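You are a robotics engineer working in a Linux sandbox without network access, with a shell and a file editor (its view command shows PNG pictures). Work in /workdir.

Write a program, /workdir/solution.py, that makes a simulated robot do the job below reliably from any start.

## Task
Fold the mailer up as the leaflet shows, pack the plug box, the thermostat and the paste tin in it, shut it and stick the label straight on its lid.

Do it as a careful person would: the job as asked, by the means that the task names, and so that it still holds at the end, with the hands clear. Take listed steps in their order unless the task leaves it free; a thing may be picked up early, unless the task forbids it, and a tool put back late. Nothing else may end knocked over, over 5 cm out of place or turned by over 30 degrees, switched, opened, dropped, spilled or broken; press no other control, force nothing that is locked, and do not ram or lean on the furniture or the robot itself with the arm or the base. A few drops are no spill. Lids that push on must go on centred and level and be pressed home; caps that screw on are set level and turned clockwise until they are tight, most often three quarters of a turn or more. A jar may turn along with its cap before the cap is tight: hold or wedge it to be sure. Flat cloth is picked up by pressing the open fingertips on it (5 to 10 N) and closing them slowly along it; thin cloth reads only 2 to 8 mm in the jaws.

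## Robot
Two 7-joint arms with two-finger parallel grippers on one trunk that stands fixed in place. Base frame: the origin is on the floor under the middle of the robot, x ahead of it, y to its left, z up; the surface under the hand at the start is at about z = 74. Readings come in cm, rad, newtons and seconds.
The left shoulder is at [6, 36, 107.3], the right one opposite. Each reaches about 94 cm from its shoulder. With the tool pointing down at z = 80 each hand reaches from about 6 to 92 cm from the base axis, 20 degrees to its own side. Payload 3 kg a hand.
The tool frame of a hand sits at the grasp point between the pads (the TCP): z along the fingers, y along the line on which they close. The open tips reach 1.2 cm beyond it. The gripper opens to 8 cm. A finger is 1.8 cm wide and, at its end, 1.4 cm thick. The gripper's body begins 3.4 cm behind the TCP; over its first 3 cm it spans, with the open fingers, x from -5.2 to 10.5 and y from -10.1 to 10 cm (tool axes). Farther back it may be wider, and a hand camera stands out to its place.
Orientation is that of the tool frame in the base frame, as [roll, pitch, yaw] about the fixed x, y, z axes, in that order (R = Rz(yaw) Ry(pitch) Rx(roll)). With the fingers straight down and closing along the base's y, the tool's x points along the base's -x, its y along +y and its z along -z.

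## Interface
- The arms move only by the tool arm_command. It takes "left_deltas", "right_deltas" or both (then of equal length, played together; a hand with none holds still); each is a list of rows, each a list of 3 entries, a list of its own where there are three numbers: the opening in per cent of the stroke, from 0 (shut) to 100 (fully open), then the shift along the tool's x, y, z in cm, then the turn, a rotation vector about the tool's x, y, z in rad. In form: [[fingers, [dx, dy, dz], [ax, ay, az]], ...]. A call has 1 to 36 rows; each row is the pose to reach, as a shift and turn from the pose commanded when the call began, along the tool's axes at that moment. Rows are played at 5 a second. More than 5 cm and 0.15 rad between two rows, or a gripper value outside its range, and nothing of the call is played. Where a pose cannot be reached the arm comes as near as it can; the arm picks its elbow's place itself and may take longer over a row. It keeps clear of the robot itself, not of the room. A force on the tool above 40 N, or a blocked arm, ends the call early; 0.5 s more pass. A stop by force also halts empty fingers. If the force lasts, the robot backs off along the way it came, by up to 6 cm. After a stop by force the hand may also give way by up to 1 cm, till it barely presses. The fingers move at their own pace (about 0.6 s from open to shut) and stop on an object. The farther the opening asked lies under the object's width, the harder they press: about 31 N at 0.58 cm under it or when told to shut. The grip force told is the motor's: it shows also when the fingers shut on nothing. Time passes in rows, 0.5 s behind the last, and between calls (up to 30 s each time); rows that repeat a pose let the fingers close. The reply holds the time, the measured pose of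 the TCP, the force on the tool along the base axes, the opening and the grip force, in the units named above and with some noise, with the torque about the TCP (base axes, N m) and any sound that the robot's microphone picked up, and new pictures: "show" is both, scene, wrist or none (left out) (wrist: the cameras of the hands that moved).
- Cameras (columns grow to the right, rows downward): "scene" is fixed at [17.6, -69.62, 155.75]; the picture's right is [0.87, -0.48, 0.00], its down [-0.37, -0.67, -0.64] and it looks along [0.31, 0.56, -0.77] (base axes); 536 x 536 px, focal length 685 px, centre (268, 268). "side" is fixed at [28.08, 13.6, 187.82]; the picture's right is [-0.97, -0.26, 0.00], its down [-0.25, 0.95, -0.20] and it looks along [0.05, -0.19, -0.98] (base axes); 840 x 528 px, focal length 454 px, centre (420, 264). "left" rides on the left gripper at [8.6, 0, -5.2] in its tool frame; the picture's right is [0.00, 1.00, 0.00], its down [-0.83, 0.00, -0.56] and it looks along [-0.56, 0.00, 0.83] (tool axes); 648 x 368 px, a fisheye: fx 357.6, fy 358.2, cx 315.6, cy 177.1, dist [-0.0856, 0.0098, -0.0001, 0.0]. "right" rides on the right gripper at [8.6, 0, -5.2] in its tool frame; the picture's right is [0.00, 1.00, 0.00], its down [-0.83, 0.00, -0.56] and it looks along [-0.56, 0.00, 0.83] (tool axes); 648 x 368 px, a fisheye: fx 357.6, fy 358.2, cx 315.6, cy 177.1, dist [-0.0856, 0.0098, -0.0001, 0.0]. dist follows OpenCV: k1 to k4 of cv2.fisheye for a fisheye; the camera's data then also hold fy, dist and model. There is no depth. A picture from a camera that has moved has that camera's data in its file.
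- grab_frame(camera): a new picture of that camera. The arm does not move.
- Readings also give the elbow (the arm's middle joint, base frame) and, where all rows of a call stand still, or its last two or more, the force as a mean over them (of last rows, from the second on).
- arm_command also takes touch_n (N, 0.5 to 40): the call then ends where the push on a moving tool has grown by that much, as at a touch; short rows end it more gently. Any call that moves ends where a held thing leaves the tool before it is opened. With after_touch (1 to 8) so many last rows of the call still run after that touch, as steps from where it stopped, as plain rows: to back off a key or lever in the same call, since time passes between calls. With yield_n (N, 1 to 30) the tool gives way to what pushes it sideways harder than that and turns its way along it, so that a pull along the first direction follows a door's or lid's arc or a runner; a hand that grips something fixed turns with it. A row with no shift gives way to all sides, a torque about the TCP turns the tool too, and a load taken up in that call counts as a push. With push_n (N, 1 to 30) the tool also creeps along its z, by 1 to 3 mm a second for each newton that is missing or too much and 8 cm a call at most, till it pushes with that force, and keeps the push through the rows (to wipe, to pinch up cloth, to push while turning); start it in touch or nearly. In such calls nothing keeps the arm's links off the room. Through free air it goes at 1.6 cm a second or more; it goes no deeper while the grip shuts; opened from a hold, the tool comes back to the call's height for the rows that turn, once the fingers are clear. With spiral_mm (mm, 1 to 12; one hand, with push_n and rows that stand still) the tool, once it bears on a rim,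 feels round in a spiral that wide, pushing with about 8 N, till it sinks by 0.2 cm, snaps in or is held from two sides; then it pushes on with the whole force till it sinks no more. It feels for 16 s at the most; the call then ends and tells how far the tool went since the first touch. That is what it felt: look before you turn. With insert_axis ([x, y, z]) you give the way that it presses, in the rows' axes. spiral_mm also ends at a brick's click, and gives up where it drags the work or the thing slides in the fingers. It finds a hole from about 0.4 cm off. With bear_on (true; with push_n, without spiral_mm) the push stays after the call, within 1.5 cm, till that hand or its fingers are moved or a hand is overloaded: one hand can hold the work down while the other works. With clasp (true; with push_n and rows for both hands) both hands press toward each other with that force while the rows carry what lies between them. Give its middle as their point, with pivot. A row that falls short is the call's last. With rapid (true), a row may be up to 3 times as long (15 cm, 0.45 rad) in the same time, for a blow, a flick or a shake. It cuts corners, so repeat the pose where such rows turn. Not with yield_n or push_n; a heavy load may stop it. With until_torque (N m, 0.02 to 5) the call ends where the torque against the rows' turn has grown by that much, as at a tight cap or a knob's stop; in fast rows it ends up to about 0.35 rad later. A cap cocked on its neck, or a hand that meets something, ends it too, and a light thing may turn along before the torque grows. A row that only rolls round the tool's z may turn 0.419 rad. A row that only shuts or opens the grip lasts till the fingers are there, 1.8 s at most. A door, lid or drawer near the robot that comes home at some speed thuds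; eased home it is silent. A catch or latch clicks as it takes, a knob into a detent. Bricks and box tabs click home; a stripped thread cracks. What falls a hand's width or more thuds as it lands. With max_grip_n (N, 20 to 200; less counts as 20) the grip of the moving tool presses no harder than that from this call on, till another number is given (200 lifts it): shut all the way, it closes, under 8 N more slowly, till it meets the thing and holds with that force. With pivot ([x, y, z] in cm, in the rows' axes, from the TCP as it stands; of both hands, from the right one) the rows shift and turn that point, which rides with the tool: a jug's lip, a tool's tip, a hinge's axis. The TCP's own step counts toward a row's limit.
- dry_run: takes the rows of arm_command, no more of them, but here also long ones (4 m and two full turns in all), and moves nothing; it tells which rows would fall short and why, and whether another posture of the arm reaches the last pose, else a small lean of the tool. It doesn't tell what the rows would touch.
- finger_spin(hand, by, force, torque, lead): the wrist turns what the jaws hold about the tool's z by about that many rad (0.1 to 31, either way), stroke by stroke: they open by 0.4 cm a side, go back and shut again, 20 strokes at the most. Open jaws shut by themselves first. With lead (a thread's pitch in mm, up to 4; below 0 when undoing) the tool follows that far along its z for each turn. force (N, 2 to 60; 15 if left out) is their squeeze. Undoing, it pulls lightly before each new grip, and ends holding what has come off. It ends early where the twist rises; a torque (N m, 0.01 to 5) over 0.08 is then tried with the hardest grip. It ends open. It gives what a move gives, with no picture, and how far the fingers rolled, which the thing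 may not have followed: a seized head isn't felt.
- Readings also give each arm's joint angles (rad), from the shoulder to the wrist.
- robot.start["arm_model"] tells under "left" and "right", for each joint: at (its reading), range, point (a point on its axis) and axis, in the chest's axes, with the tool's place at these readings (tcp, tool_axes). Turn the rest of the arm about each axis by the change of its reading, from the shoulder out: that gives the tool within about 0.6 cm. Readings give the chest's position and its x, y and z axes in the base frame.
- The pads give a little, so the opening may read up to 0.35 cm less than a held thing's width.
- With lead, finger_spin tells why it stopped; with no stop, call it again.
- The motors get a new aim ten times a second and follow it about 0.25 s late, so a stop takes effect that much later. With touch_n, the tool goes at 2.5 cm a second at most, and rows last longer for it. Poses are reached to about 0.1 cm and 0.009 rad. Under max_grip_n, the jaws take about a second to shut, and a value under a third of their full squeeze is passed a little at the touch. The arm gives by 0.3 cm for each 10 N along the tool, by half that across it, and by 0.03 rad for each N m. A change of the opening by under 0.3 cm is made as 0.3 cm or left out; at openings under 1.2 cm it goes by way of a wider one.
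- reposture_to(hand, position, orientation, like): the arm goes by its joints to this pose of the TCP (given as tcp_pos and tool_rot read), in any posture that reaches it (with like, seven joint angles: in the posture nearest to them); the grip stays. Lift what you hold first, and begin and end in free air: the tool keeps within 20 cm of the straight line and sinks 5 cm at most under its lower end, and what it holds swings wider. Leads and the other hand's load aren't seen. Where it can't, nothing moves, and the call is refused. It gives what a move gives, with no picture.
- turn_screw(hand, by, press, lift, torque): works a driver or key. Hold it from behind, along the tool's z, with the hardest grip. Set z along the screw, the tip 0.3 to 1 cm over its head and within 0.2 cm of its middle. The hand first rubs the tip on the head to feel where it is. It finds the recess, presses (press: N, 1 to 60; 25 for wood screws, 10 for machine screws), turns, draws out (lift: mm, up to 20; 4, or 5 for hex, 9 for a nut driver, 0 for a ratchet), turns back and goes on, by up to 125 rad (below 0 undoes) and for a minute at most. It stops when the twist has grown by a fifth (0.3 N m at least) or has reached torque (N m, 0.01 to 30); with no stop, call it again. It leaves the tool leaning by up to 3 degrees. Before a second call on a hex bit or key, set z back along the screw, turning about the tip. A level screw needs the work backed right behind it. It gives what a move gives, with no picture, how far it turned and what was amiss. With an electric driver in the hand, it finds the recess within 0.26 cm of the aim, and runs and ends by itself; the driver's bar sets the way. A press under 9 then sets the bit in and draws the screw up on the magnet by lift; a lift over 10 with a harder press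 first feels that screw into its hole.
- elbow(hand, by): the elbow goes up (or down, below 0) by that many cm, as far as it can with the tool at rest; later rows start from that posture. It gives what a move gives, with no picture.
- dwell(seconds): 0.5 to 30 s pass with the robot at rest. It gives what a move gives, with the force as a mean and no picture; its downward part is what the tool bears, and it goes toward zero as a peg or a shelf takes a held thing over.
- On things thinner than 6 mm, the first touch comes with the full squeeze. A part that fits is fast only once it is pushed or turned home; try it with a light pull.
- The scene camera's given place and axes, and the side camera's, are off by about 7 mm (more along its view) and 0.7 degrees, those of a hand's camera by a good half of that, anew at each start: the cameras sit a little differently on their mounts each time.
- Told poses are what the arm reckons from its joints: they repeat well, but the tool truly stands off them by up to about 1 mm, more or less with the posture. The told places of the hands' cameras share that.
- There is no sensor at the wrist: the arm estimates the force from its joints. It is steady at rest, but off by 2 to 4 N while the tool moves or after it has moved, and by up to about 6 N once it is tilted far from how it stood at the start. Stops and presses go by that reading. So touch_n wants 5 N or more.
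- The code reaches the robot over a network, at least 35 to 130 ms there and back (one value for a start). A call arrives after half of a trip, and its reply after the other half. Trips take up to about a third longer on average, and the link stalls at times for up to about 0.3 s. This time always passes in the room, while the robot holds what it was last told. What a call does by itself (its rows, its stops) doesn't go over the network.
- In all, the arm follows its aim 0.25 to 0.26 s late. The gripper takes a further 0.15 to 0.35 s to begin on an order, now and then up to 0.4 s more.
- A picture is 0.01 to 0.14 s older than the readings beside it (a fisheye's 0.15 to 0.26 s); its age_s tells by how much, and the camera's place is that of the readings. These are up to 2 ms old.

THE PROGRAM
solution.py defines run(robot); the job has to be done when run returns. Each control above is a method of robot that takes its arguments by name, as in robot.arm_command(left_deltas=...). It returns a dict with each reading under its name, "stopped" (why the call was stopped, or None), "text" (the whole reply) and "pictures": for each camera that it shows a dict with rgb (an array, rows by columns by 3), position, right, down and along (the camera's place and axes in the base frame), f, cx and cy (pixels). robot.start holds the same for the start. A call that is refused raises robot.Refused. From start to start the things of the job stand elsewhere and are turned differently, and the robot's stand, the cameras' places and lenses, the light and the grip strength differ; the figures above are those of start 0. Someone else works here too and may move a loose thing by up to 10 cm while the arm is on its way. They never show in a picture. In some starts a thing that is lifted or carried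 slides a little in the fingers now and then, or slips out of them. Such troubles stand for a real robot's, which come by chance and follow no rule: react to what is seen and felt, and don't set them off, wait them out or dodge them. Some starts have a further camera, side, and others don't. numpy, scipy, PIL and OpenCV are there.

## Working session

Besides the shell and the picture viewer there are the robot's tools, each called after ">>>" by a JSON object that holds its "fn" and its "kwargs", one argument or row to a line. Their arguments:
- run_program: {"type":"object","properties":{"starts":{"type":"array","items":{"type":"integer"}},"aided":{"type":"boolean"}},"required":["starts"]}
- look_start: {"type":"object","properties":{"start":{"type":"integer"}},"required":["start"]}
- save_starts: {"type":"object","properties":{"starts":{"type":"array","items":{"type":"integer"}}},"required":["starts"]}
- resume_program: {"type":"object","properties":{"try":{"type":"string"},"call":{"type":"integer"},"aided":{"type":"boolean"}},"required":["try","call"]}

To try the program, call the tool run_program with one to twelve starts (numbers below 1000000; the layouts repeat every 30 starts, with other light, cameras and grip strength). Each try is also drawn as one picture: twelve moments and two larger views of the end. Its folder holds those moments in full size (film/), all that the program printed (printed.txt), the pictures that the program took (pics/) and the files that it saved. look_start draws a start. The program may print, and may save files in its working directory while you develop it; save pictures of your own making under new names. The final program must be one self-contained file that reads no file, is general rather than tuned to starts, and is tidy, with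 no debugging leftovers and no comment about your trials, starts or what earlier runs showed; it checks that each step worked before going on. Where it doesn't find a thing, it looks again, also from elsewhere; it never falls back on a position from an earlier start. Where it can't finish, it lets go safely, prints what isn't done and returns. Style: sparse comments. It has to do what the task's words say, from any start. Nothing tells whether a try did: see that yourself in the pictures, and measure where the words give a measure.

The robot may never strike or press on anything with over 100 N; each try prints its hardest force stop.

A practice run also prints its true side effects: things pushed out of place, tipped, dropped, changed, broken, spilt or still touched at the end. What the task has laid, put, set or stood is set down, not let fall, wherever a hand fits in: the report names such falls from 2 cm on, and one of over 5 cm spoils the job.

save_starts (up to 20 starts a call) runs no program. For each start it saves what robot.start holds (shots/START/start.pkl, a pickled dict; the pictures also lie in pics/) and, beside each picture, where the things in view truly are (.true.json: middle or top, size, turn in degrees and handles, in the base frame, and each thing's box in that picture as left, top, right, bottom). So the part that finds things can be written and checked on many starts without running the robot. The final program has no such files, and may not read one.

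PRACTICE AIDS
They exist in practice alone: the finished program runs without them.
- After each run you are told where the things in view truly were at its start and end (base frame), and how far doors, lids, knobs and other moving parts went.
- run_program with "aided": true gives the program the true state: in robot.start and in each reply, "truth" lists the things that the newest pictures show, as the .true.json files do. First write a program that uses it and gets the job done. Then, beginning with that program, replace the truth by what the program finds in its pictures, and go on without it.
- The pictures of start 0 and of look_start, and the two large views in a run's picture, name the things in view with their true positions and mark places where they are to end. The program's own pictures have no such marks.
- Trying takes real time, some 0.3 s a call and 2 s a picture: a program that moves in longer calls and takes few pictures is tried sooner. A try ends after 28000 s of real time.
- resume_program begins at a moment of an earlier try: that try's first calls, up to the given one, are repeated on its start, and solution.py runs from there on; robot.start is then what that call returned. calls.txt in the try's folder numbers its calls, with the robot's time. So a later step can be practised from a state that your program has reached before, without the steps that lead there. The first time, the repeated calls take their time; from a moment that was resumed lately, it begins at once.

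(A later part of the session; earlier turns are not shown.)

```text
truly, at the start (base frame, cm): mailer middle [50.6, -0.7, 74.1], turned -138.0 degrees; plug box middle [53.0, 48.3, 74.9], turned -113.0 degrees; mailer inside top [50.8, -1.0, 74.3], turned -138.0 degrees; thermostat middle [44.3, 35.4, 76.2], turned 171.0 degrees; paste tin middle [70.0, 37.2, 75.2], turned 47.0 degrees; label middle [43.2, -37.2, 81.5], turned -97.0 degrees; mailer lid middle [63.1, -14.5, 74.1], turned to -0.0 degrees (shut 90.0, open 0.0); mailer right lid wing middle [55.2, -21.7, 74.1], turned to 0.0 degrees (shut 90.0, open 0.0); mailer back wall middle [56.9, -7.7, 74.1], turned to -0.0 degrees (shut 90.0, open 0.0); mailer right back ear middle [48.1, -15.4, 74.1], turned to 0.0 degrees (shut 90.0, open 0.0); mailer tuck flap middle [69.0, -21.1, 74.1], turned to -0.0 degrees (shut 90.0, open 0.0); mailer left lid wing middle [71.0, -7.5, 74.1], turned to 0.0 degrees (shut 90.0, open 0.0); mailer left back ear middle [65.5, 0.3, 74.1], turned to 0.0 degrees (shut 90.0, open 0.0); mailer right outer wall middle [41.2, -9.1, 74.1], turned to 0.0 degrees (shut 90.0, open 0.0); mailer right wall top middle [38.6, -11.5, 74.1], turned to 0.0 degrees (shut 90.0, open 0.0); label feeder middle [45.8, -37.5, 77.7], turned -97.0 degrees
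truly, at the end (base frame, cm): mailer middle [51.1, 6.6, 74.1], turned -90.0 degrees; plug box middle [51.7, 9.6, 75.2], turned -180.0 degrees; mailer inside top [51.5, 6.6, 74.3], turned -90.0 degrees; thermostat middle [48.3, 5.0, 76.5], turned 171.0 degrees; paste tin middle [53.2, 3.5, 75.5], turned 46.0 degrees; label middle [51.3, 4.6, 80.6], turned -90.0 degrees; label feeder middle [45.7, -37.4, 77.7], turned -97.0 degrees; mailer left wall top middle [51.1, 15.6, 80.7], turned to 89.9 degrees (shut 90.0, open 0.0); mailer left front ear middle [47.7, 15.6, 77.3], turned to 89.5 degrees (shut 90.0, open 0.0); mailer left outer wall middle [51.1, 15.9, 77.4], turned to 89.6 degrees (shut 90.0, open 0.0); mailer left lid wing middle [51.2, 14.8, 78.0], turned to 89.1 degrees (shut 90.0, open 0.0); mailer left inner wall middle [51.1, 15.2, 77.5], turned to 89.4 degrees (shut 90.0, open 0.0); mailer left back ear middle [54.5, 15.6, 77.2], turned to 89.6 degrees (shut 90.0, open 0.0)
truly, parts that move: mailer lid turns from 90 (shut) to 0 (open) degrees: -0 at the start, -28.8 to 91.5 on the way, 91.5 at the end; mailer right lid wing turns from 90 (shut) to 0 (open) degrees: 0 at the start, 0 to 147.6 on the way, 89.1 at the end; mailer back wall turns from 90 (shut) to 0 (open) degrees: -0 at the start, -0.1 to 91.2 on the way, 90.7 at the end; mailer right back ear turns from 90 (shut) to 0 (open) degrees: 0 at the start, -0.1 to 139 on the way, 89.6 at the end; mailer tuck flap turns from 90 (shut) to 0 (open) degrees: -0 at the start, -0.8 to 123.3 on the way, 88.1 at the end; mailer left lid wing turns from 90 (shut) to 0 (open) degrees: 0 at the start, 0 to 148.8 on the way, 89.1 at the end; mailer left back ear turns from 90 (shut) to 0 (open) degrees: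 0 at the start, 0 to 139.4 on the way, 89.6 at the end; mailer right outer wall turns from 90 (shut) to 0 (open) degrees: 0 at the start, 0 to 90.4 on the way, 89.6 at the end
The mailer is folded, packed, shut and labelled.

start 118: the program ran to its end; ended at 1343 s after 575 calls; force stops 1, the hardest at 40 N; side effects: none; picture: runs/127_start118/film.png
truly, at the start (base frame, cm): mailer middle [59.2, 15.2, 74.1], turned 70.0 degrees; plug box middle [48.0, 47.5, 74.9], turned -156.0 degrees; mailer inside top [58.8, 15.4, 74.3], turned 70.0 degrees; thermostat middle [76.8, 50.6, 76.2], turned -78.0 degrees; paste tin middle [59.9, 51.6, 75.2], turned -61.0 degrees; label middle [66.5, -18.1, 81.5], turned -73.0 degrees; mailer left wall top middle [53.6, 0.1, 74.1], turned to 0.0 degrees (shut 90.0, open 0.0); mailer left back ear middle [46.4, 7.4, 74.1], turned to 0.0 degrees (shut 90.0, open 0.0); mailer left outer wall middle [54.8, 3.4, 74.1], turned to 0.0 degrees (shut 90.0, open 0.0); mailer left inner wall middle [52.3, -3.3, 74.1], turned to 0.0 degrees (shut 90.0, open 0.0); mailer right lid wing middle [45.3, 31.7, 74.1], turned to 0.0 degrees (shut 90.0, open 0.0); mailer left lid wing middle [37.9, 11.8, 74.1], turned to 0.0 degrees (shut 90.0, open 0.0); mailer left front ear middle [63.8, 1.0, 74.1], turned to -0.0 degrees (shut 90.0, open 0.0); mailer back wall middle [50.3, 18.5, 74.1], turned to -0.0 degrees (shut 90.0, open 0.0); mailer right back ear middle [54.5, 29.5, 74.1], turned to 0.0 degrees (shut 90.0, open 0.0); mailer lid middle [41.7, 21.7, 74.1], turned to -0.0 degrees (shut 90.0, open 0.0)
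truly, at the end (base frame, cm): mailer middle [50.6, 17.5, 74.1], turned -90.0 degrees; plug box middle [51.1, 20.7, 75.2], turned -180.0 degrees; mailer inside top [51.0, 17.5, 74.3], turned -90.0 degrees; thermostat middle [47.9, 15.8, 76.5], turned -71.0 degrees; paste tin middle [52.7, 14.6, 75.5], turned -61.0 degrees; label middle [50.9, 15.6, 80.6], turned -89.0 degrees; mailer left wall top middle [50.6, 26.5, 80.6], turned to 90.7 degrees (shut 90.0, open 0.0); mailer left front ear middle [47.2, 26.5, 77.3], turned to 89.5 degrees (shut 90.0, open 0.0); mailer left lid wing middle [50.7, 25.7, 78.0], turned to 89.1 degrees (shut 90.0, open 0.0); mailer left outer wall middle [50.6, 26.9, 77.4], turned to 89.6 degrees (shut 90.0, open 0.0); mailer left inner wall middle [50.6, 26.1, 77.4], turned to 88.7 degrees (shut 90.0, open 0.0); mailer left back ear middle [54.0, 26.5, 77.2], turned to 89.5 degrees (shut 90.0, open 0.0); mailer lid middle [50.7, 17.5, 80.4], turned to 91.5 degrees (shut 90.0, open 0.0); mailer front wall middle [44.5, 17.5, 77.4], turned to 89.5 degrees (shut 90.0, open 0.0); mailer tuck flap middle [44.8, 17.5, 77.3], turned to 88.1 degrees (shut 90.0, open 0.0); mailer back wall middle [56.8, 17.5, 77.4], turned to 90.5 degrees (shut 90.0, open 0.0)
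truly, parts that move: mailer left wall top turns from 90 (shut) to 0 (open) degrees: 0 at the start, 0 to 97.9 on the way, 90.7 at the end; mailer left back ear turns from 90 (shut) to 0 (open) degrees: 0 at the start, 0 to 137.6 on the way, 89.5 at the end; mailer left outer wall turns from 90 (shut) to 0 (open) degrees: 0 at the start, 0 to 90.4 on the way, 89.6 at the end; mailer left inner wall turns from 90 (shut) to 0 (open) degrees: 0 at the start, 0 to 102.6 on the way, 88.7 at the end; mailer right lid wing turns from 90 (shut) to 0 (open) degrees: 0 at the start, -0.2 to 149.2 on the way, 89.1 at the end; mailer left lid wing turns from 90 (shut) to 0 (open) degrees: 0 at the start, 0 to 148.1 on the way, 89.1 at the end; mailer left front ear turns from 90 (shut) to 0 (open) degrees: -0 at the start, -0.3 to 143.4 on the way, 89.5 at the end; mailer back wall turns from 90 (shut) to 0 (open) degrees: -0 at the start, -0.1 to 91.1 on the way, 90.5 at the end
The mailer is folded, packed, shut and labelled.

start 119: the program ran to its end; ended at 1283 s after 556 calls; force stops 1, the hardest at 40 N; side effects: none; picture: runs/127_start119/film.png
truly, at the start (base frame, cm): mailer middle [50.0, 12.4, 74.1], turned -78.0 degrees; plug box middle [49.0, 54.1, 74.9], turned -129.0 degrees; mailer inside top [50.4, 12.5, 74.3], turned -78.0 degrees; thermostat middle [64.3, 46.4, 76.2], turned 93.0 degrees; paste tin middle [65.4, 38.0, 75.2], turned 115.0 degrees; label middle [69.4, -13.7, 81.5], turned -125.0 degrees; mailer right back ear middle [61.6, 2.9, 74.1], turned to 0.0 degrees (shut 90.0, open 0.0); mailer right inner wall middle [54.2, -6.9, 74.1], turned to 0.0 degrees (shut 90.0, open 0.0); mailer right wall top middle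 [53.5, -3.4, 74.1], turned to 0.0 degrees (shut 90.0, open 0.0); mailer right outer wall middle [52.7, 0.1, 74.1], turned to 0.0 degrees (shut 90.0, open 0.0); label feeder middle [71.5, -15.2, 77.7], turned -125.0 degrees; mailer right lid wing middle [70.6, 6.0, 74.1], turned to 0.0 degrees (shut 90.0, open 0.0); mailer right front ear middle [43.4, -1.1, 74.1], turned to -0.0 degrees (shut 90.0, open 0.0); mailer back wall middle [59.2, 14.4, 74.1], turned to -0.0 degrees (shut 90.0, open 0.0); mailer lid middle [68.2, 16.4, 74.1], turned to -0.0 degrees (shut 90.0, open 0.0); mailer left inner wall middle [45.8, 31.7, 74.1], turned to 0.0 degrees (shut 90.0, open 0.0)
truly, at the end (base frame, cm): mailer middle [53.0, 22.6, 74.1], turned -90.0 degrees; plug box middle [53.6, 25.9, 75.2], turned 180.0 degrees; mailer inside top [53.4, 22.6, 74.3], turned -90.0 degrees; thermostat middle [50.5, 21.1, 76.5], turned 94.0 degrees; paste tin middle [54.9, 19.7, 75.5], turned 144.0 degrees; label middle [53.5, 20.6, 80.7], turned -91.0 degrees; mailer left wall top middle [53.1, 31.7, 80.6], turned to 91.3 degrees (shut 90.0, open 0.0); mailer left front ear middle [49.7, 31.7, 77.3], turned to 89.5 degrees (shut 90.0, open 0.0); mailer left lid wing middle [53.2, 30.9, 78.0], turned to 89.1 degrees (shut 90.0, open 0.0); mailer left outer wall middle [53.1, 32.0, 77.4], turned to 89.6 degrees (shut 90.0, open 0.0); mailer left inner wall middle [53.1, 31.3, 77.4], turned to 88.1 degrees (shut 90.0, open 0.0); mailer lid middle [53.2, 22.6, 80.4], turned to 91.5 degrees (shut 90.0, open 0.0); mailer left back ear middle [56.5, 31.6, 77.2], turned to 89.5 degrees (shut 90.0, open 0.0); mailer front wall middle [46.9, 22.7, 77.4], turned to 89.5 degrees (shut 90.0, open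 0.0); mailer tuck flap middle [47.2, 22.7, 77.3], turned to 88.1 degrees (shut 90.0, open 0.0); mailer back wall middle [59.2, 22.6, 77.4], turned to 90.4 degrees (shut 90.0, open 0.0)
truly, parts that move: mailer right back ear turns from 90 (shut) to 0 (open) degrees: 0 at the start, 0 to 139.4 on the way, 89.5 at the end; mailer right inner wall turns from 90 (shut) to 0 (open) degrees: 0 at the start, 0 to 99.8 on the way, 88 at the end; mailer right wall top turns from 90 (shut) to 0 (open) degrees: 0 at the start, 0 to 98 on the way, 91.4 at the end; mailer right outer wall turns from 90 (shut) to 0 (open) degrees: 0 at the start, 0 to 90.4 on the way, 89.6 at the end; mailer right lid wing turns from 90 (shut) to 0 (open) degrees: 0 at the start, -0.3 to 149 on the way, 89.1 at the end; mailer right front ear turns from 90 (shut) to 0 (open) degrees: -0 at the start, -3.9 to 142.3 on the way, 89.5 at the end; mailer back wall turns from 90 (shut) to 0 (open) degrees: -0 at the start, -0 to 91.1 on the way, 90.4 at the end; mailer lid turns from 90 (shut) to 0 (open) degrees: -0 at the start, -27.4 to 91.5 on the way, 91.5 at the end
The mailer is folded, packed, shut and labelled.

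start 120: the program ran to its end; ended at 1432 s after 633 calls; force stops 4, the hardest at 40 N; side effects: none; picture: runs/127_start120/film.png
truly, at the start (base frame, cm): mailer middle [50.2, -6.7, 74.1], turned 32.0 degrees; plug box middle [36.8, 36.4, 74.9], turned -70.0 degrees; mailer inside top [50.0, -6.3, 74.3], turned 32.0 degrees; thermostat middle [53.7, 36.0, 76.2], turned 71.0 degrees; paste tin middle [61.8, 37.8, 75.2], turned -117.0 degrees; label middle [39.9, -37.1, 81.5], turned -61.0 degrees; mailer front wall middle [55.2, -14.6, 74.1], turned to 0.0 degrees (shut 90.0, open 0.0); mailer right front ear middle [65.1, -8.3, 74.1], turned to -0.0 degrees (shut 90.0, open 0.0); mailer right outer wall middle [60.9, 0.0, 74.1], turned to 0.0 degrees (shut 90.0, open 0.0); mailer right wall top middle [63.9, 1.9, 74.1], turned to 0.0 degrees (shut 90.0, open 0.0); mailer left front ear middle [45.1, -20.7, 74.1], turned to -0.0 degrees (shut 90.0, open 0.0); mailer right inner wall middle [66.9, 3.8, 74.1], turned to 0.0 degrees (shut 90.0, open 0.0); mailer back wall middle [45.2, 1.3, 74.1], turned to -0.0 degrees (shut 90.0, open 0.0); mailer right back ear middle [55.2, 7.4, 74.1], turned to 0.0 degrees (shut 90.0, open 0.0); mailer left outer wall middle [39.5, -13.3, 74.1], turned to 0.0 degrees (shut 90.0, open 0.0); mailer left wall top middle [36.5, -15.2, 74.1], turned to 0.0 degrees (shut 90.0, open 0.0)
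truly, at the end (base frame, cm): mailer middle [46.6, 11.1, 74.1], turned -88.0 degrees; plug box middle [46.9, 14.4, 75.2], turned 2.0 degrees; mailer inside top [47.0, 11.1, 74.3], turned -88.0 degrees; thermostat middle [43.9, 9.4, 76.5], turned 74.0 degrees; paste tin middle [48.6, 8.2, 75.5], turned -116.0 degrees; label middle [47.0, 9.3, 80.6], turned -88.0 degrees; label feeder middle [42.2, -35.9, 77.7], turned -61.0 degrees; mailer left wall top middle [46.2, 20.1, 80.6], turned to 90.4 degrees (shut 90.0, open 0.0); mailer left outer wall middle [46.2, 20.5, 77.4], turned to 89.6 degrees (shut 90.0, open 0.0); mailer left front ear middle [42.8, 20.0, 77.3], turned to 89.5 degrees (shut 90.0, open 0.0); mailer left lid wing middle [46.3, 19.3, 78.0], turned to 89.1 degrees (shut 90.0, open 0.0); mailer left inner wall middle [46.2, 19.7, 77.4], turned to 88.9 degrees (shut 90.0, open 0.0); mailer left back ear middle [49.5, 20.3, 77.2], turned to 89.5 degrees (shut 90.0, open 0.0); mailer lid middle [46.7, 11.1, 80.4], turned to 91.5 degrees (shut 90.0, open 0.0); mailer front wall middle [40.4, 10.8, 77.4], turned to 89.5 degrees (shut 90.0, open 0.0); mailer tuck flap middle [40.7, 10.9, 77.3], turned to 88.1 degrees (shut 90.0, open 0.0)
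truly, parts that move: mailer front wall turns from 90 (shut) to 0 (open) degrees: 0 at the start, 0 to 135.4 on the way, 89.5 at the end; mailer right front ear turns from 90 (shut) to 0 (open) degrees: -0 at the start, -2 to 143.6 on the way, 89.5 at the end; mailer right outer wall turns from 90 (shut) to 0 (open) degrees: 0 at the start, 0 to 90.4 on the way, 89.6 at the end; mailer right wall top turns from 90 (shut) to 0 (open) degrees: 0 at the start, 0 to 97.6 on the way, 91.1 at the end; mailer left front ear turns from 90 (shut) to 0 (open) degrees: -0 at the start, -2 to 143.5 on the way, 89.5 at the end; mailer right inner wall turns from 90 (shut) to 0 (open) degrees: 0 at the start, -0.1 to 100.6 on the way, 88.3 at the end; mailer back wall turns from 90 (shut) to 0 (open) degrees: -0 at the start, -0 to 91.1 on the way, 90.4 at the end; mailer right back ear turns from 90 (shut) to 0 (open) degrees: 0 at the start, 0 to 139.7 on the way, 89.5 at the end
The mailer is folded, packed, shut and labelled.

start 121: the program ran to its end; ended at 1225 s after 534 calls; force stops 0; side effects: none; picture: runs/127_start121/film.png
truly, at the start (base frame, cm): mailer middle [48.1, 6.6, 74.1], turned -126.0 degrees; plug box middle [42.7, 36.2, 74.9], turned -67.0 degrees; mailer inside top [48.4, 6.3, 74.3], turned -126.0 degrees; thermostat middle [59.2, 41.5, 76.2], turned -114.0 degrees; paste tin middle [65.4, 30.3, 75.2], turned -70.0 degrees; label middle [48.5, -37.0, 81.5], turned -78.0 degrees; mailer left front ear middle [47.4, 21.5, 74.1], turned to -0.0 degrees (shut 90.0, open 0.0); mailer left inner wall middle [59.6, 22.6, 74.1], turned to 0.0 degrees (shut 90.0, open 0.0); mailer left wall top middle [57.6, 19.7, 74.1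], turned to 0.0 degrees (shut 90.0, open 0.0); mailer left outer wall middle [55.5, 16.8, 74.1], turned to 0.0 degrees (shut 90.0, open 0.0); mailer front wall middle [40.5, 12.0, 74.1], turned to 0.0 degrees (shut 90.0, open 0.0); mailer right lid wing middle [57.1, -13.0, 74.1], turned to 0.0 degrees (shut 90.0, open 0.0); mailer lid middle [63.3, -4.3, 74.1], turned to -0.0 degrees (shut 90.0, open 0.0); mailer right back ear middle [48.8, -8.4, 74.1], turned to 0.0 degrees (shut 90.0, open 0.0); mailer tuck flap middle [70.5, -9.5, 74.1], turned to -0.0 degrees (shut 90.0, open 0.0); mailer left back ear middle [62.5, 10.7, 74.1], turned to 0.0 degrees (shut 90.0, open 0.0)
truly, at the end (base frame, cm): mailer middle [51.2, 9.2, 74.1], turned -91.0 degrees; plug box middle [51.8, 12.3, 75.2], turned 0.0 degrees; mailer inside top [51.6, 9.2, 74.3], turned -91.0 degrees; thermostat middle [48.5, 7.5, 76.5], turned -114.0 degrees; paste tin middle [53.2, 6.1, 75.5], turned -72.0 degrees; label middle [51.5, 7.3, 80.7], turned -91.0 degrees; label feeder middle [51.0, -36.5, 77.7], turned -79.0 degrees; mailer left wall top middle [51.4, 18.2, 80.7], turned to 90.0 degrees (shut 90.0, open 0.0); mailer left front ear middle [47.9, 18.2, 77.3], turned to 89.5 degrees (shut 90.0, open 0.0); mailer left outer wall middle [51.4, 18.5, 77.4], turned to 89.6 degrees (shut 90.0, open 0.0); mailer left lid wing middle [51.5, 17.4, 78.0], turned to 89.4 degrees (shut 90.0, open 0.0); mailer left inner wall middle [51.4, 17.8, 77.5], turned to 89.4 degrees (shut 90.0, open 0.0); mailer left back ear middle [54.7, 18.2, 77.2], turned to 89.5 degrees (shut 90.0, open 0.0); mailer lid middle [51.3, 9.2, 80.4], turned to 91.5 degrees (shut 90.0, open 0.0)
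truly, parts that move: mailer left front ear turns from 90 (shut) to 0 (open) degrees: -0 at the start, -2.7 to 142.2 on the way, 89.5 at the end; mailer left inner wall turns from 90 (shut) to 0 (open) degrees: 0 at the start, 0 to 103 on the way, 89.4 at the end; mailer left wall top turns from 90 (shut) to 0 (open) degrees: 0 at the start, 0 to 97.6 on the way, 90 at the end; mailer left outer wall turns from 90 (shut) to 0 (open) degrees: 0 at the start, 0 to 90.4 on the way, 89.6 at the end; mailer front wall turns from 90 (shut) to 0 (open) degrees: 0 at the start, 0 to 135.8 on the way, 89.5 at the end; mailer right lid wing turns from 90 (shut) to 0 (open) degrees: 0 at the start, -0.6 to 149.7 on the way, 89.1 at the end; mailer lid turns from 90 (shut) to 0 (open) degrees: -0 at the start, -30 to 91.5 on the way, 91.5 at the end; mailer right back ear turns from 90 (shut) to 0 (open) degrees: 0 at the start, 0 to 140.5 on the way, 89.5 at the end
The mailer is folded, packed, shut and labelled.

start 122: the program ran to its end; ended at 1379 s after 626 calls; force stops 3, the hardest at 40 N; side effects: none; picture: runs/127_start122/film.png
truly, at the start (base frame, cm): mailer middle [62.6, 11.7, 74.1], turned 85.0 degrees; plug box middle [47.5, 53.0, 74.9], turned -22.0 degrees; mailer inside top [62.2, 11.7, 74.3], turned 85.0 degrees; thermostat middle [52.0, 32.0, 76.2], turned -85.0 degrees; paste tin middle [42.0, 33.6, 75.2], turned -35.0 degrees; label middle [47.5, -23.5, 81.5], turned -109.0 degrees; mailer left back ear middle [52.4, 0.7, 74.1], turned to 0.0 degrees (shut 90.0, open 0.0); mailer left inner wall middle [61.0, -8.0, 74.1], turned to 0.0 degrees (shut 90.0, open 0.0); mailer left wall top middle [61.3, -4.5, 74.1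], turned to 0.0 degrees (shut 90.0, open 0.0); mailer left outer wall middle [61.6, -0.9, 74.1], turned to 0.0 degrees (shut 90.0, open 0.0); label feeder middle [49.9, -24.4, 77.7], turned -109.0 degrees; mailer left lid wing middle [43.1, 2.6, 74.1], turned to 0.0 degrees (shut 90.0, open 0.0); mailer back wall middle [53.2, 12.4, 74.1], turned to -0.0 degrees (shut 90.0, open 0.0); mailer left front ear middle [70.9, -0.8, 74.1], turned to -0.0 degrees (shut 90.0, open 0.0); mailer lid middle [44.0, 13.2, 74.1], turned to -0.0 degrees (shut 90.0, open 0.0); mailer tuck flap middle [35.2, 13.9, 74.1], turned to -0.0 degrees (shut 90.0, open 0.0)
truly, at the end (base frame, cm): mailer middle [50.8, 23.5, 74.1], turned -91.0 degrees; plug box middle [51.2, 26.7, 75.2], turned 0.0 degrees; mailer inside top [51.2, 23.5, 74.3], turned -91.0 degrees; thermostat middle [48.1, 22.0, 76.5], turned -88.0 degrees; paste tin middle [52.8, 20.6, 75.5], turned -36.0 degrees; label middle [51.1, 21.4, 80.6], turned -90.0 degrees; mailer left wall top middle [50.8, 32.5, 80.6], turned to 90.6 degrees (shut 90.0, open 0.0); mailer left front ear middle [47.4, 32.5, 77.3], turned to 89.5 degrees (shut 90.0, open 0.0); mailer left lid wing middle [50.9, 31.7, 78.0], turned to 89.1 degrees (shut 90.0, open 0.0); mailer left outer wall middle [50.8, 32.8, 77.4], turned to 89.6 degrees (shut 90.0, open 0.0); mailer left inner wall middle [50.8, 32.1, 77.4], turned to 88.8 degrees (shut 90.0, open 0.0); mailer lid middle [50.8, 23.5, 80.4], turned to 91.5 degrees (shut 90.0, open 0.0); mailer left back ear middle [54.2, 32.5, 77.2], turned to 89.5 degrees (shut 90.0, open 0.0); mailer front wall middle [44.6, 23.5, 77.4], turned to 89.5 degrees (shut 90.0, open 0.0); mailer tuck flap middle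 [44.9, 23.5, 77.3], turned to 88.1 degrees (shut 90.0, open 0.0); label feeder middle [49.9, -24.4, 77.7], turned -109.0 degrees
truly, parts that move: mailer left back ear turns from 90 (shut) to 0 (open) degrees: 0 at the start, 0 to 138.6 on the way, 89.5 at the end; mailer left inner wall turns from 90 (shut) to 0 (open) degrees: 0 at the start, 0 to 104.7 on the way, 88.8 at the end; mailer left wall top turns from 90 (shut) to 0 (open) degrees: 0 at the start, 0 to 97 on the way, 90.6 at the end; mailer left outer wall turns from 90 (shut) to 0 (open) degrees: 0 at the start, 0 to 90.4 on the way, 89.6 at the end; mailer left lid wing turns from 90 (shut) to 0 (open) degrees: 0 at the start, 0 to 150.4 on the way, 89.1 at the end; mailer back wall turns from 90 (shut) to 0 (open) degrees: -0 at the start, -0.1 to 91.3 on the way, 90.6 at the end; mailer left front ear turns from 90 (shut) to 0 (open) degrees: -0 at the start, -5.1 to 143.4 on the way, 89.5 at the end; mailer lid turns from 90 (shut) to 0 (open) degrees: -0 at the start, -35 to 91.5 on the way, 91.5 at the end
The mailer is folded, packed, shut and labelled.
```

```bash
cd /workdir; python - <<'E'
import cv2, numpy as np, glob
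ims=[]
for s in range(111,123):
    f=sorted(glob.glob(f'runs/127_start{s}/pics/*_left.png'))[-1]
    im=cv2.resize(cv2.imread(f)[25:245,170:400],None,fx=1.4,fy=1.4); cv2.putText(im,str(s),(5,18),0,.6,(0,255,255),2); ims.append(im)
cv2.imwrite('pics/lab.png',np.vstack([np.hstack(ims[i:i+4]) for i in range(0,12,4)]))
E
ls runs/127_start119; head -3 runs/127_start119/calls.txt; cat runs/127_start*/calls.txt | awk '{$1="";$2="";print}' | sort | uniq -c | sort -rn | head; for s in $(seq 111 122); do echo -n "$s: "; ls runs/127_start$s/pics/*.png | sed -E 's/.*_(.).*\.png/\1/' | tr -d '\n'; echo; done; cmp solution.py bak/solution_127.py && echo same
```

```text
calls.txt
film
film.png
pics
printed.txt
solution.py
1 3.4 s arm_command
2 4.5 s dwell
3 4.6 s grab_frame
   4720   s arm_command
    792   s dwell
    666   s reposture_to
    646   s grab_frame
111: lrsslrlllrrrllllrlrlrlrlllllrrrrrrllllllllrrlllllllrll
112: lrsslrlllrrrllllrlrlllllrrrrrrllllllllrrlllllllrll
113: lrsslrlllrrrllllrlrlrlrlllllrrrrrrllllllllllrrlllllllrll
114: lrsslrlllrrrlllrlrlllllrrrrrrllllllllrrlllllllrll
115: lrsslrlllrrrllllllrlrlrlrlrlrlrlrlrlrlrlrlllllrrrrrrllllllllrrlllllllrll
116: lrsslrlllrrrlllrlrlrlrlrlrlllllrrrrrrllllllllrrlllllllrll
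117: lrsslrlllrrrlllrlrlrlrlllllrrrrrrllllllllrrlllllllrll
118: lrsslrlllrrrllrlrlrlrlrlrlrlrlrlrlllllrrrrrrllllllllllrrlllllllrll
119: lrsslrlllrrrllllrlrlllllrrrrrrlllllllllllllrrlllllllrll
120: lrsslrlllrrrllllrlrlrlrlrlrlrlrlllllrrrrrrllllllllrrlllllllrll
121: lrsslrlllrrrllllrlrlllllrrrrrrllllllllllrrlllllllrll
122: lrsslrlllrrrllllllrlrlrlrlrlrlrlrlrlrlllllrrrrrrllllllllrrlllllllrll
same
```

View /workdir/pics/lab.png

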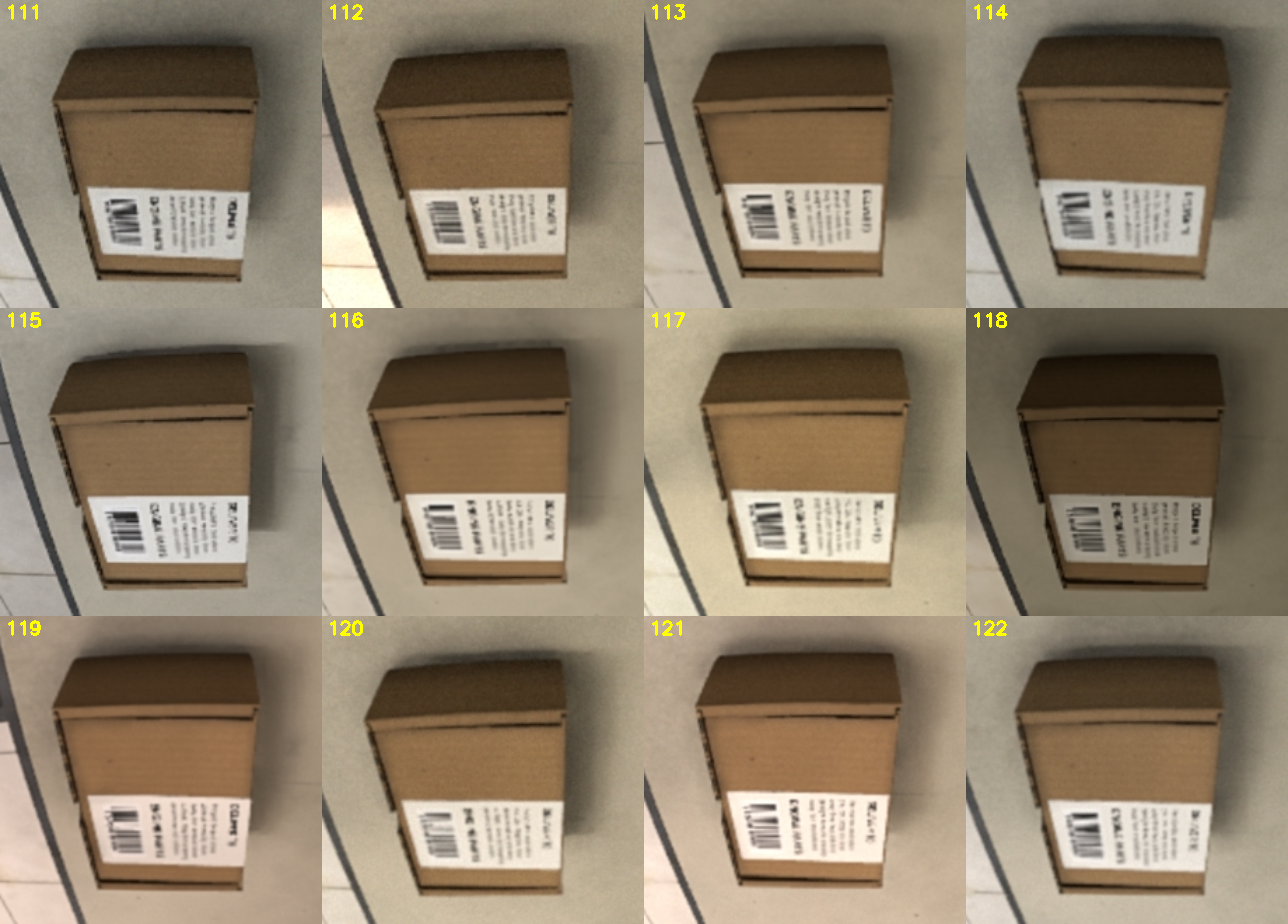

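```bash
cd /workdir && python - <<'E'
import cv2, numpy as np, glob, re
rows=[]
for s in (113,118,119,121):
    fs=sorted(glob.glob(f'runs/127_start{s}/pics/*.png'))
    k=''.join(re.sub(r'.*_(.)\w*\.png',r'\1',f) for f in fs)
    a=k.index('rrrrrr')+6; b=k.index('rr',a)
    ims=[]
    for f in fs[a+2:b]:
        im=cv2.resize(cv2.imread(f),(324,184)); cv2.putText(im,f'{s} '+f.split('/')[-1][:3],(5,18),0,.6,(0,255,255),2); ims.append(im)
    while len(ims)%4: ims.append(ims[0]*0)
    rows+=[np.hstack(ims[i:i+4]) for i in range(0,len(ims),4)]
cv2.imwrite('pics/lab.png',np.vstack(rows))
E
```

```text
(no output)
```

View /workdir/pics/lab.png

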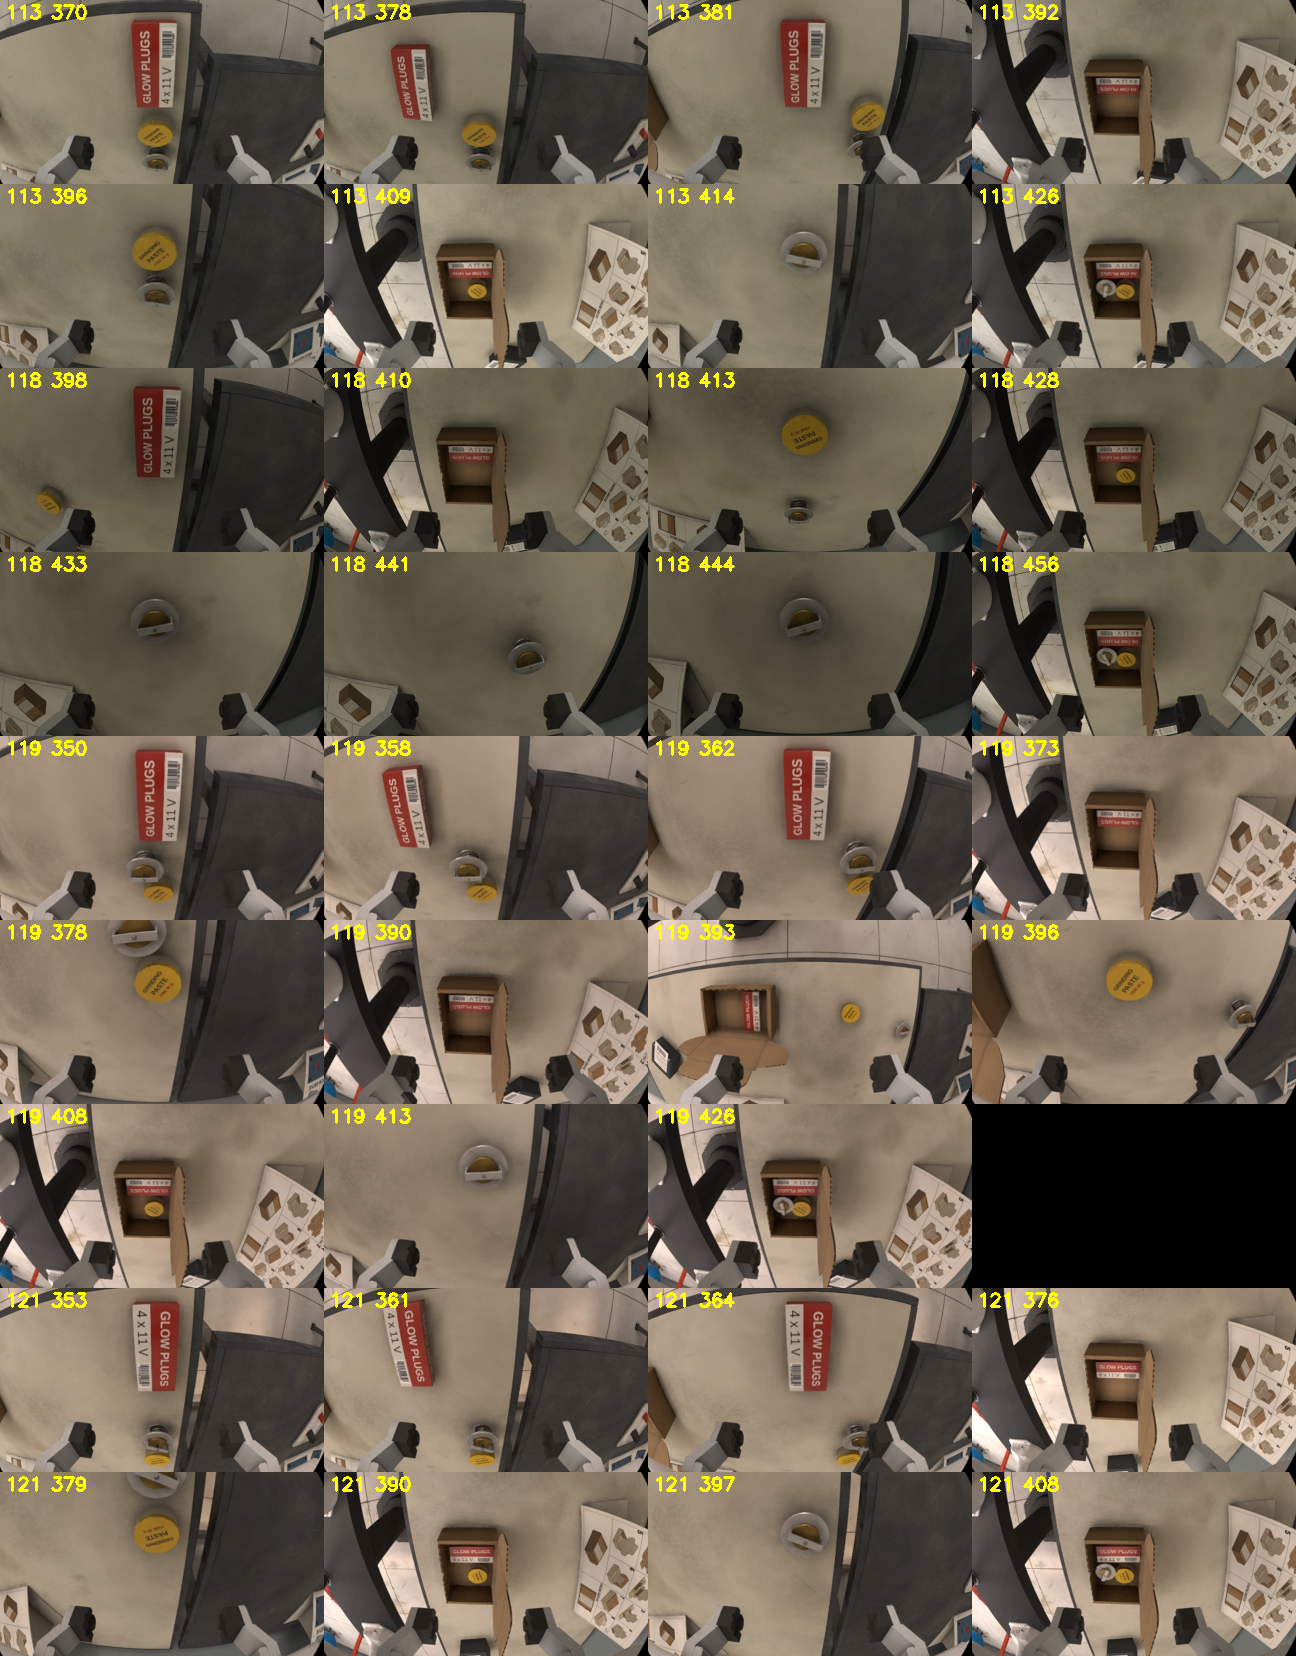

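```bash
cd /workdir && grep -nE '^import|^from|print\(' solution.py; grep -nE '#|"""' solution.py | grep -iE 'trial|start [0-9]|run [0-9]|debug|earlier|todo' ; cmp solution.py bak/solution_127.py && echo same
```

```text
2:import re
3:from collections import namedtuple
4:from contextlib import suppress
5:from itertools import product
7:import cv2
8:import numpy as np
9:from scipy.spatial import cKDTree
10:from scipy.spatial.transform import Rotation
1140:def footprint(name, place, fingers=False):
1282:                known += [slab(disc(r + 0.8) + (x, y, 0), TABLE, TABLE + 4) for x, y, r in footprint(other, place)]
1348:                for A, B in ((footprint(name, place, True), footprint(other, T)),
1349:                             (footprint(name, place), footprint(other, T, other not in ROUND))):
1423:        circles = footprint(name, place)
2035:            print(f'Stopped ({trouble}). Not done: {", ".join(name for name, _ in steps[k:])}.')
2037:    print('The mailer is folded, packed, shut and labelled.')
same
```

>>> {"fn": "run_program", "kwargs": {
  "starts": [123,124,125,126,131,134,135,136,137,138,139,140]
}}

```text
start 123: the program ran to its end; ended at 1368 s after 604 calls; force stops 3, the hardest at 40 N; side effects: none; picture: runs/128_start123/film.png
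truly, at the start (base frame, cm): mailer middle [52.7, 0.7, 74.1], turned 9.0 degrees; plug box middle [54.3, 43.4, 74.9], turned -24.0 degrees; mailer inside top [52.7, 1.1, 74.3], turned 9.0 degrees; thermostat middle [61.4, 26.5, 76.2], turned 38.0 degrees; paste tin middle [41.7, 37.3, 75.2], turned -172.0 degrees; label middle [47.3, -29.0, 81.5], turned -81.0 degrees; mailer left outer wall middle [40.3, -1.3, 74.1], turned to 0.0 degrees (shut 90.0, open 0.0); mailer left wall top middle [36.7, -1.8, 74.1], turned to 0.0 degrees (shut 90.0, open 0.0); mailer left front ear middle [42.5, -10.3, 74.1], turned to -0.0 degrees (shut 90.0, open 0.0); mailer left inner wall middle [33.2, -2.4, 74.1], turned to 0.0 degrees (shut 90.0, open 0.0); mailer left back ear middle [39.7, 8.0, 74.1], turned to 0.0 degrees (shut 90.0, open 0.0); mailer front wall middle [54.2, -8.6, 74.1], turned to 0.0 degrees (shut 90.0, open 0.0); mailer tuck flap middle [48.5, 27.9, 74.2], turned to -0.0 degrees (shut 90.0, open 0.0); mailer back wall middle [51.3, 10.0, 74.1], turned to 0.0 degrees (shut 90.0, open 0.0); label feeder middle [49.9, -28.6, 77.7], turned -81.0 degrees; mailer right lid wing middle [60.3, 20.8, 74.2], turned to 0.0 degrees (shut 90.0, open 0.0)
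truly, at the end (base frame, cm): mailer middle [46.1, 16.0, 74.1], turned -93.0 degrees; plug box middle [46.7, 19.1, 75.2], turned -3.0 degrees; mailer inside top [46.5, 16.0, 74.3], turned -93.0 degrees; thermostat middle [43.1, 14.6, 76.5], turned 35.0 degrees; paste tin middle [47.8, 12.9, 75.5], turned -176.0 degrees; label middle [46.3, 14.0, 80.6], turned -93.0 degrees; mailer left wall top middle [46.6, 25.0, 80.7], turned to 90.2 degrees (shut 90.0, open 0.0); label feeder middle [49.9, -28.6, 77.7], turned -81.0 degrees; mailer left outer wall middle [46.6, 25.4, 77.4], turned to 89.6 degrees (shut 90.0, open 0.0); mailer left lid wing middle [46.7, 24.2, 78.0], turned to 89.1 degrees (shut 90.0, open 0.0); mailer left inner wall middle [46.6, 24.6, 77.4], turned to 89.2 degrees (shut 90.0, open 0.0); mailer left back ear middle [50.0, 24.8, 77.2], turned to 89.5 degrees (shut 90.0, open 0.0); mailer lid middle [46.2, 16.0, 80.4], turned to 91.5 degrees (shut 90.0, open 0.0); mailer front wall middle [39.9, 16.4, 77.4], turned to 89.5 degrees (shut 90.0, open 0.0); mailer tuck flap middle [40.2, 16.4, 77.3], turned to 88.1 degrees (shut 90.0, open 0.0); mailer back wall middle [52.2, 15.7, 77.4], turned to 90.6 degrees (shut 90.0, open 0.0)
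truly, parts that move: mailer left outer wall turns from 90 (shut) to 0 (open) degrees: 0 at the start, 0 to 90.4 on the way, 89.6 at the end; mailer left wall top turns from 90 (shut) to 0 (open) degrees: 0 at the start, 0 to 98.1 on the way, 90.2 at the end; mailer left front ear turns from 90 (shut) to 0 (open) degrees: -0 at the start, -5.7 to 143.5 on the way, 89.5 at the end; mailer left inner wall turns from 90 (shut) to 0 (open) degrees: 0 at the start, 0 to 103.3 on the way, 89.2 at the end; mailer left back ear turns from 90 (shut) to 0 (open) degrees: 0 at the start, 0 to 140.2 on the way, 89.5 at the end; mailer front wall turns from 90 (shut) to 0 (open) degrees: 0 at the start, 0 to 137.6 on the way, 89.5 at the end; mailer tuck flap turns from 90 (shut) to 0 (open) degrees: -0 at the start, -0.1 to 120.7 on the way, 88.1 at the end; mailer back wall turns from 90 (shut) to 0 (open) degrees: 0 at the start, -0.1 to 91.1 on the way, 90.6 at the end
The mailer is folded, packed, shut and labelled.

start 124: the program ran to its end; ended at 1227 s after 532 calls; force stops 1, the hardest at 40 N; side effects: none; picture: runs/128_start124/film.png
truly, at the start (base frame, cm): mailer middle [44.1, -4.6, 74.1], turned -106.0 degrees; plug box middle [44.7, 38.0, 74.9], turned 103.0 degrees; mailer inside top [44.5, -4.8, 74.3], turned -106.0 degrees; thermostat middle [64.5, 21.7, 76.2], turned 6.0 degrees; paste tin middle [64.5, 36.7, 75.2], turned 150.0 degrees; label middle [61.1, -30.7, 81.5], turned -75.0 degrees; mailer right back ear middle [49.7, -18.5, 74.1], turned to 0.0 degrees (shut 90.0, open 0.0); mailer right outer wall middle [40.6, -16.7, 74.1], turned to 0.0 degrees (shut 90.0, open 0.0); mailer right wall top middle [39.6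, -20.2, 74.1], turned to 0.0 degrees (shut 90.0, open 0.0); mailer right lid wing middle [59.1, -20.1, 74.1], turned to 0.0 degrees (shut 90.0, open 0.0); mailer back wall middle [53.2, -7.3, 74.1], turned to -0.0 degrees (shut 90.0, open 0.0); mailer right inner wall middle [38.6, -23.6, 74.1], turned to 0.0 degrees (shut 90.0, open 0.0); label feeder middle [63.6, -30.0, 77.7], turned -75.0 degrees; mailer lid middle [62.0, -9.9, 74.1], turned to -0.0 degrees (shut 90.0, open 0.0); mailer right front ear middle [31.9, -13.3, 74.1], turned to -0.0 degrees (shut 90.0, open 0.0); mailer front wall middle [35.1, -2.0, 74.1], turned to 0.0 degrees (shut 90.0, open 0.0)
truly, at the end (base frame, cm): mailer middle [45.6, 6.1, 74.1], turned -92.0 degrees; plug box middle [45.8, 9.1, 75.2], turned 179.0 degrees; mailer inside top [46.0, 6.0, 74.3], turned -92.0 degrees; thermostat middle [42.7, 4.5, 76.5], turned 5.0 degrees; paste tin middle [47.7, 2.8, 75.5], turned 148.0 degrees; label middle [45.3, 3.9, 80.6], turned -91.0 degrees; mailer left wall top middle [45.9, 15.1, 80.7], turned to 88.9 degrees (shut 90.0, open 0.0); label feeder middle [63.6, -30.0, 77.7], turned -75.0 degrees; mailer left outer wall middle [45.9, 15.4, 77.4], turned to 89.6 degrees (shut 90.0, open 0.0); mailer left front ear middle [42.4, 15.2, 77.3], turned to 89.5 degrees (shut 90.0, open 0.0); mailer left lid wing middle [45.9, 14.3, 78.0], turned to 89.1 degrees (shut 90.0, open 0.0); mailer left inner wall middle [45.8, 14.7, 77.5], turned to 90.5 degrees (shut 90.0, open 0.0); mailer left back ear middle [49.2, 15.0, 77.2], turned to 89.6 degrees (shut 90.0, open 0.0)
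truly, parts that move: mailer right back ear turns from 90 (shut) to 0 (open) degrees: 0 at the start, -0.1 to 137.1 on the way, 89.6 at the end; mailer right outer wall turns from 90 (shut) to 0 (open) degrees: 0 at the start, 0 to 90.4 on the way, 89.6 at the end; mailer right wall top turns from 90 (shut) to 0 (open) degrees: 0 at the start, 0 to 97.6 on the way, 90 at the end; mailer right lid wing turns from 90 (shut) to 0 (open) degrees: 0 at the start, 0 to 148.3 on the way, 89.1 at the end; mailer back wall turns from 90 (shut) to 0 (open) degrees: -0 at the start, -0 to 91.1 on the way, 90.7 at the end; mailer right inner wall turns from 90 (shut) to 0 (open) degrees: 0 at the start, 0 to 110.8 on the way, 89.4 at the end; mailer lid turns from 90 (shut) to 0 (open) degrees: -0 at the start, -34.5 to 91.5 on the way, 91.5 at the end; mailer right front ear turns from 90 (shut) to 0 (open) degrees: -0 at the start, -3.9 to 143.2 on the way, 89.5 at the end
The mailer is folded, packed, shut and labelled.

start 125: the program ran to its end; ended at 1253 s after 515 calls; force stops 0; side effects: none; picture: runs/128_start125/film.png
truly, at the start (base frame, cm): mailer middle [62.8, 1.8, 74.1], turned -36.0 degrees; plug box middle [55.5, 39.1, 74.9], turned -107.0 degrees; mailer inside top [63.0, 2.1, 74.3], turned -36.0 degrees; thermostat middle [76.9, 44.9, 76.2], turned 88.0 degrees; paste tin middle [66.9, 41.3, 75.2], turned 62.0 degrees; label middle [63.1, -23.9, 81.5], turned -103.0 degrees; mailer left lid wing middle [65.1, 23.2, 74.1], turned to 0.0 degrees (shut 90.0, open 0.0); mailer left back ear middle [58.7, 16.2, 74.1], turned to 0.0 degrees (shut 90.0, open 0.0); mailer front wall middle [57.3, -5.8, 74.1], turned to 0.0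 degrees (shut 90.0, open 0.0); label feeder middle [65.7, -24.5, 77.7], turned -103.0 degrees; mailer left inner wall middle [46.8, 13.4, 74.1], turned to 0.0 degrees (shut 90.0, open 0.0); mailer right front ear middle [66.8, -12.6, 74.1], turned to -0.0 degrees (shut 90.0, open 0.0); mailer left wall top middle [49.6, 11.3, 74.1], turned to 0.0 degrees (shut 90.0, open 0.0); mailer left front ear middle [47.8, 1.2, 74.1], turned to -0.0 degrees (shut 90.0, open 0.0); mailer left outer wall middle [52.6, 9.2, 74.1], turned to 0.0 degrees (shut 90.0, open 0.0); mailer lid middle [73.7, 16.9, 74.1], turned to -0.0 degrees (shut 90.0, open 0.0)
truly, at the end (base frame, cm): mailer middle [55.7, 20.4, 74.1], turned -90.0 degrees; plug box middle [56.3, 23.6, 75.2], turned 180.0 degrees; mailer inside top [56.1, 20.4, 74.3], turned -90.0 degrees; thermostat middle [53.1, 18.8, 76.5], turned 89.0 degrees; paste tin middle [57.9, 17.5, 75.5], turned 62.0 degrees; label middle [55.9, 18.6, 80.6], turned -89.0 degrees; mailer left wall top middle [55.7, 29.5, 80.6], turned to 90.7 degrees (shut 90.0, open 0.0); mailer left front ear middle [52.3, 29.4, 77.3], turned to 89.5 degrees (shut 90.0, open 0.0); mailer left lid wing middle [55.8, 28.7, 78.0], turned to 89.1 degrees (shut 90.0, open 0.0); mailer left outer wall middle [55.7, 29.8, 77.4], turned to 89.6 degrees (shut 90.0, open 0.0); mailer left inner wall middle [55.7, 29.1, 77.4], turned to 88.6 degrees (shut 90.0, open 0.0); mailer left back ear middle [59.0, 29.5, 77.2], turned to 89.5 degrees (shut 90.0, open 0.0); mailer lid middle [55.8, 20.4, 80.4], turned to 91.5 degrees (shut 90.0, open 0.0); mailer front wall middle [49.5, 20.4, 77.4], turned to 89.5 degrees (shut 90.0, open 0.0); mailer tuck flap middle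 [49.9, 20.4, 77.3], turned to 88.1 degrees (shut 90.0, open 0.0); mailer back wall middle [61.8, 20.5, 77.4], turned to 90.5 degrees (shut 90.0, open 0.0)
truly, parts that move: mailer left lid wing turns from 90 (shut) to 0 (open) degrees: 0 at the start, 0 to 149.8 on the way, 89.1 at the end; mailer left back ear turns from 90 (shut) to 0 (open) degrees: 0 at the start, 0 to 139.1 on the way, 89.5 at the end; mailer front wall turns from 90 (shut) to 0 (open) degrees: 0 at the start, 0 to 136.8 on the way, 89.5 at the end; mailer left inner wall turns from 90 (shut) to 0 (open) degrees: 0 at the start, 0 to 100.6 on the way, 88.6 at the end; mailer right front ear turns from 90 (shut) to 0 (open) degrees: -0 at the start, -4.3 to 142.8 on the way, 89.5 at the end; mailer left wall top turns from 90 (shut) to 0 (open) degrees: 0 at the start, 0 to 97.6 on the way, 90.7 at the end; mailer left front ear turns from 90 (shut) to 0 (open) degrees: -0 at the start, -4.3 to 143.8 on the way, 89.5 at the end; mailer left outer wall turns from 90 (shut) to 0 (open) degrees: 0 at the start, 0 to 90.4 on the way, 89.6 at the end
The mailer is folded, packed, shut and labelled.

start 126: the program ran to its end; ended at 1221 s after 535 calls; force stops 3, the hardest at 40 N; side effects: none; picture: runs/128_start126/film.png
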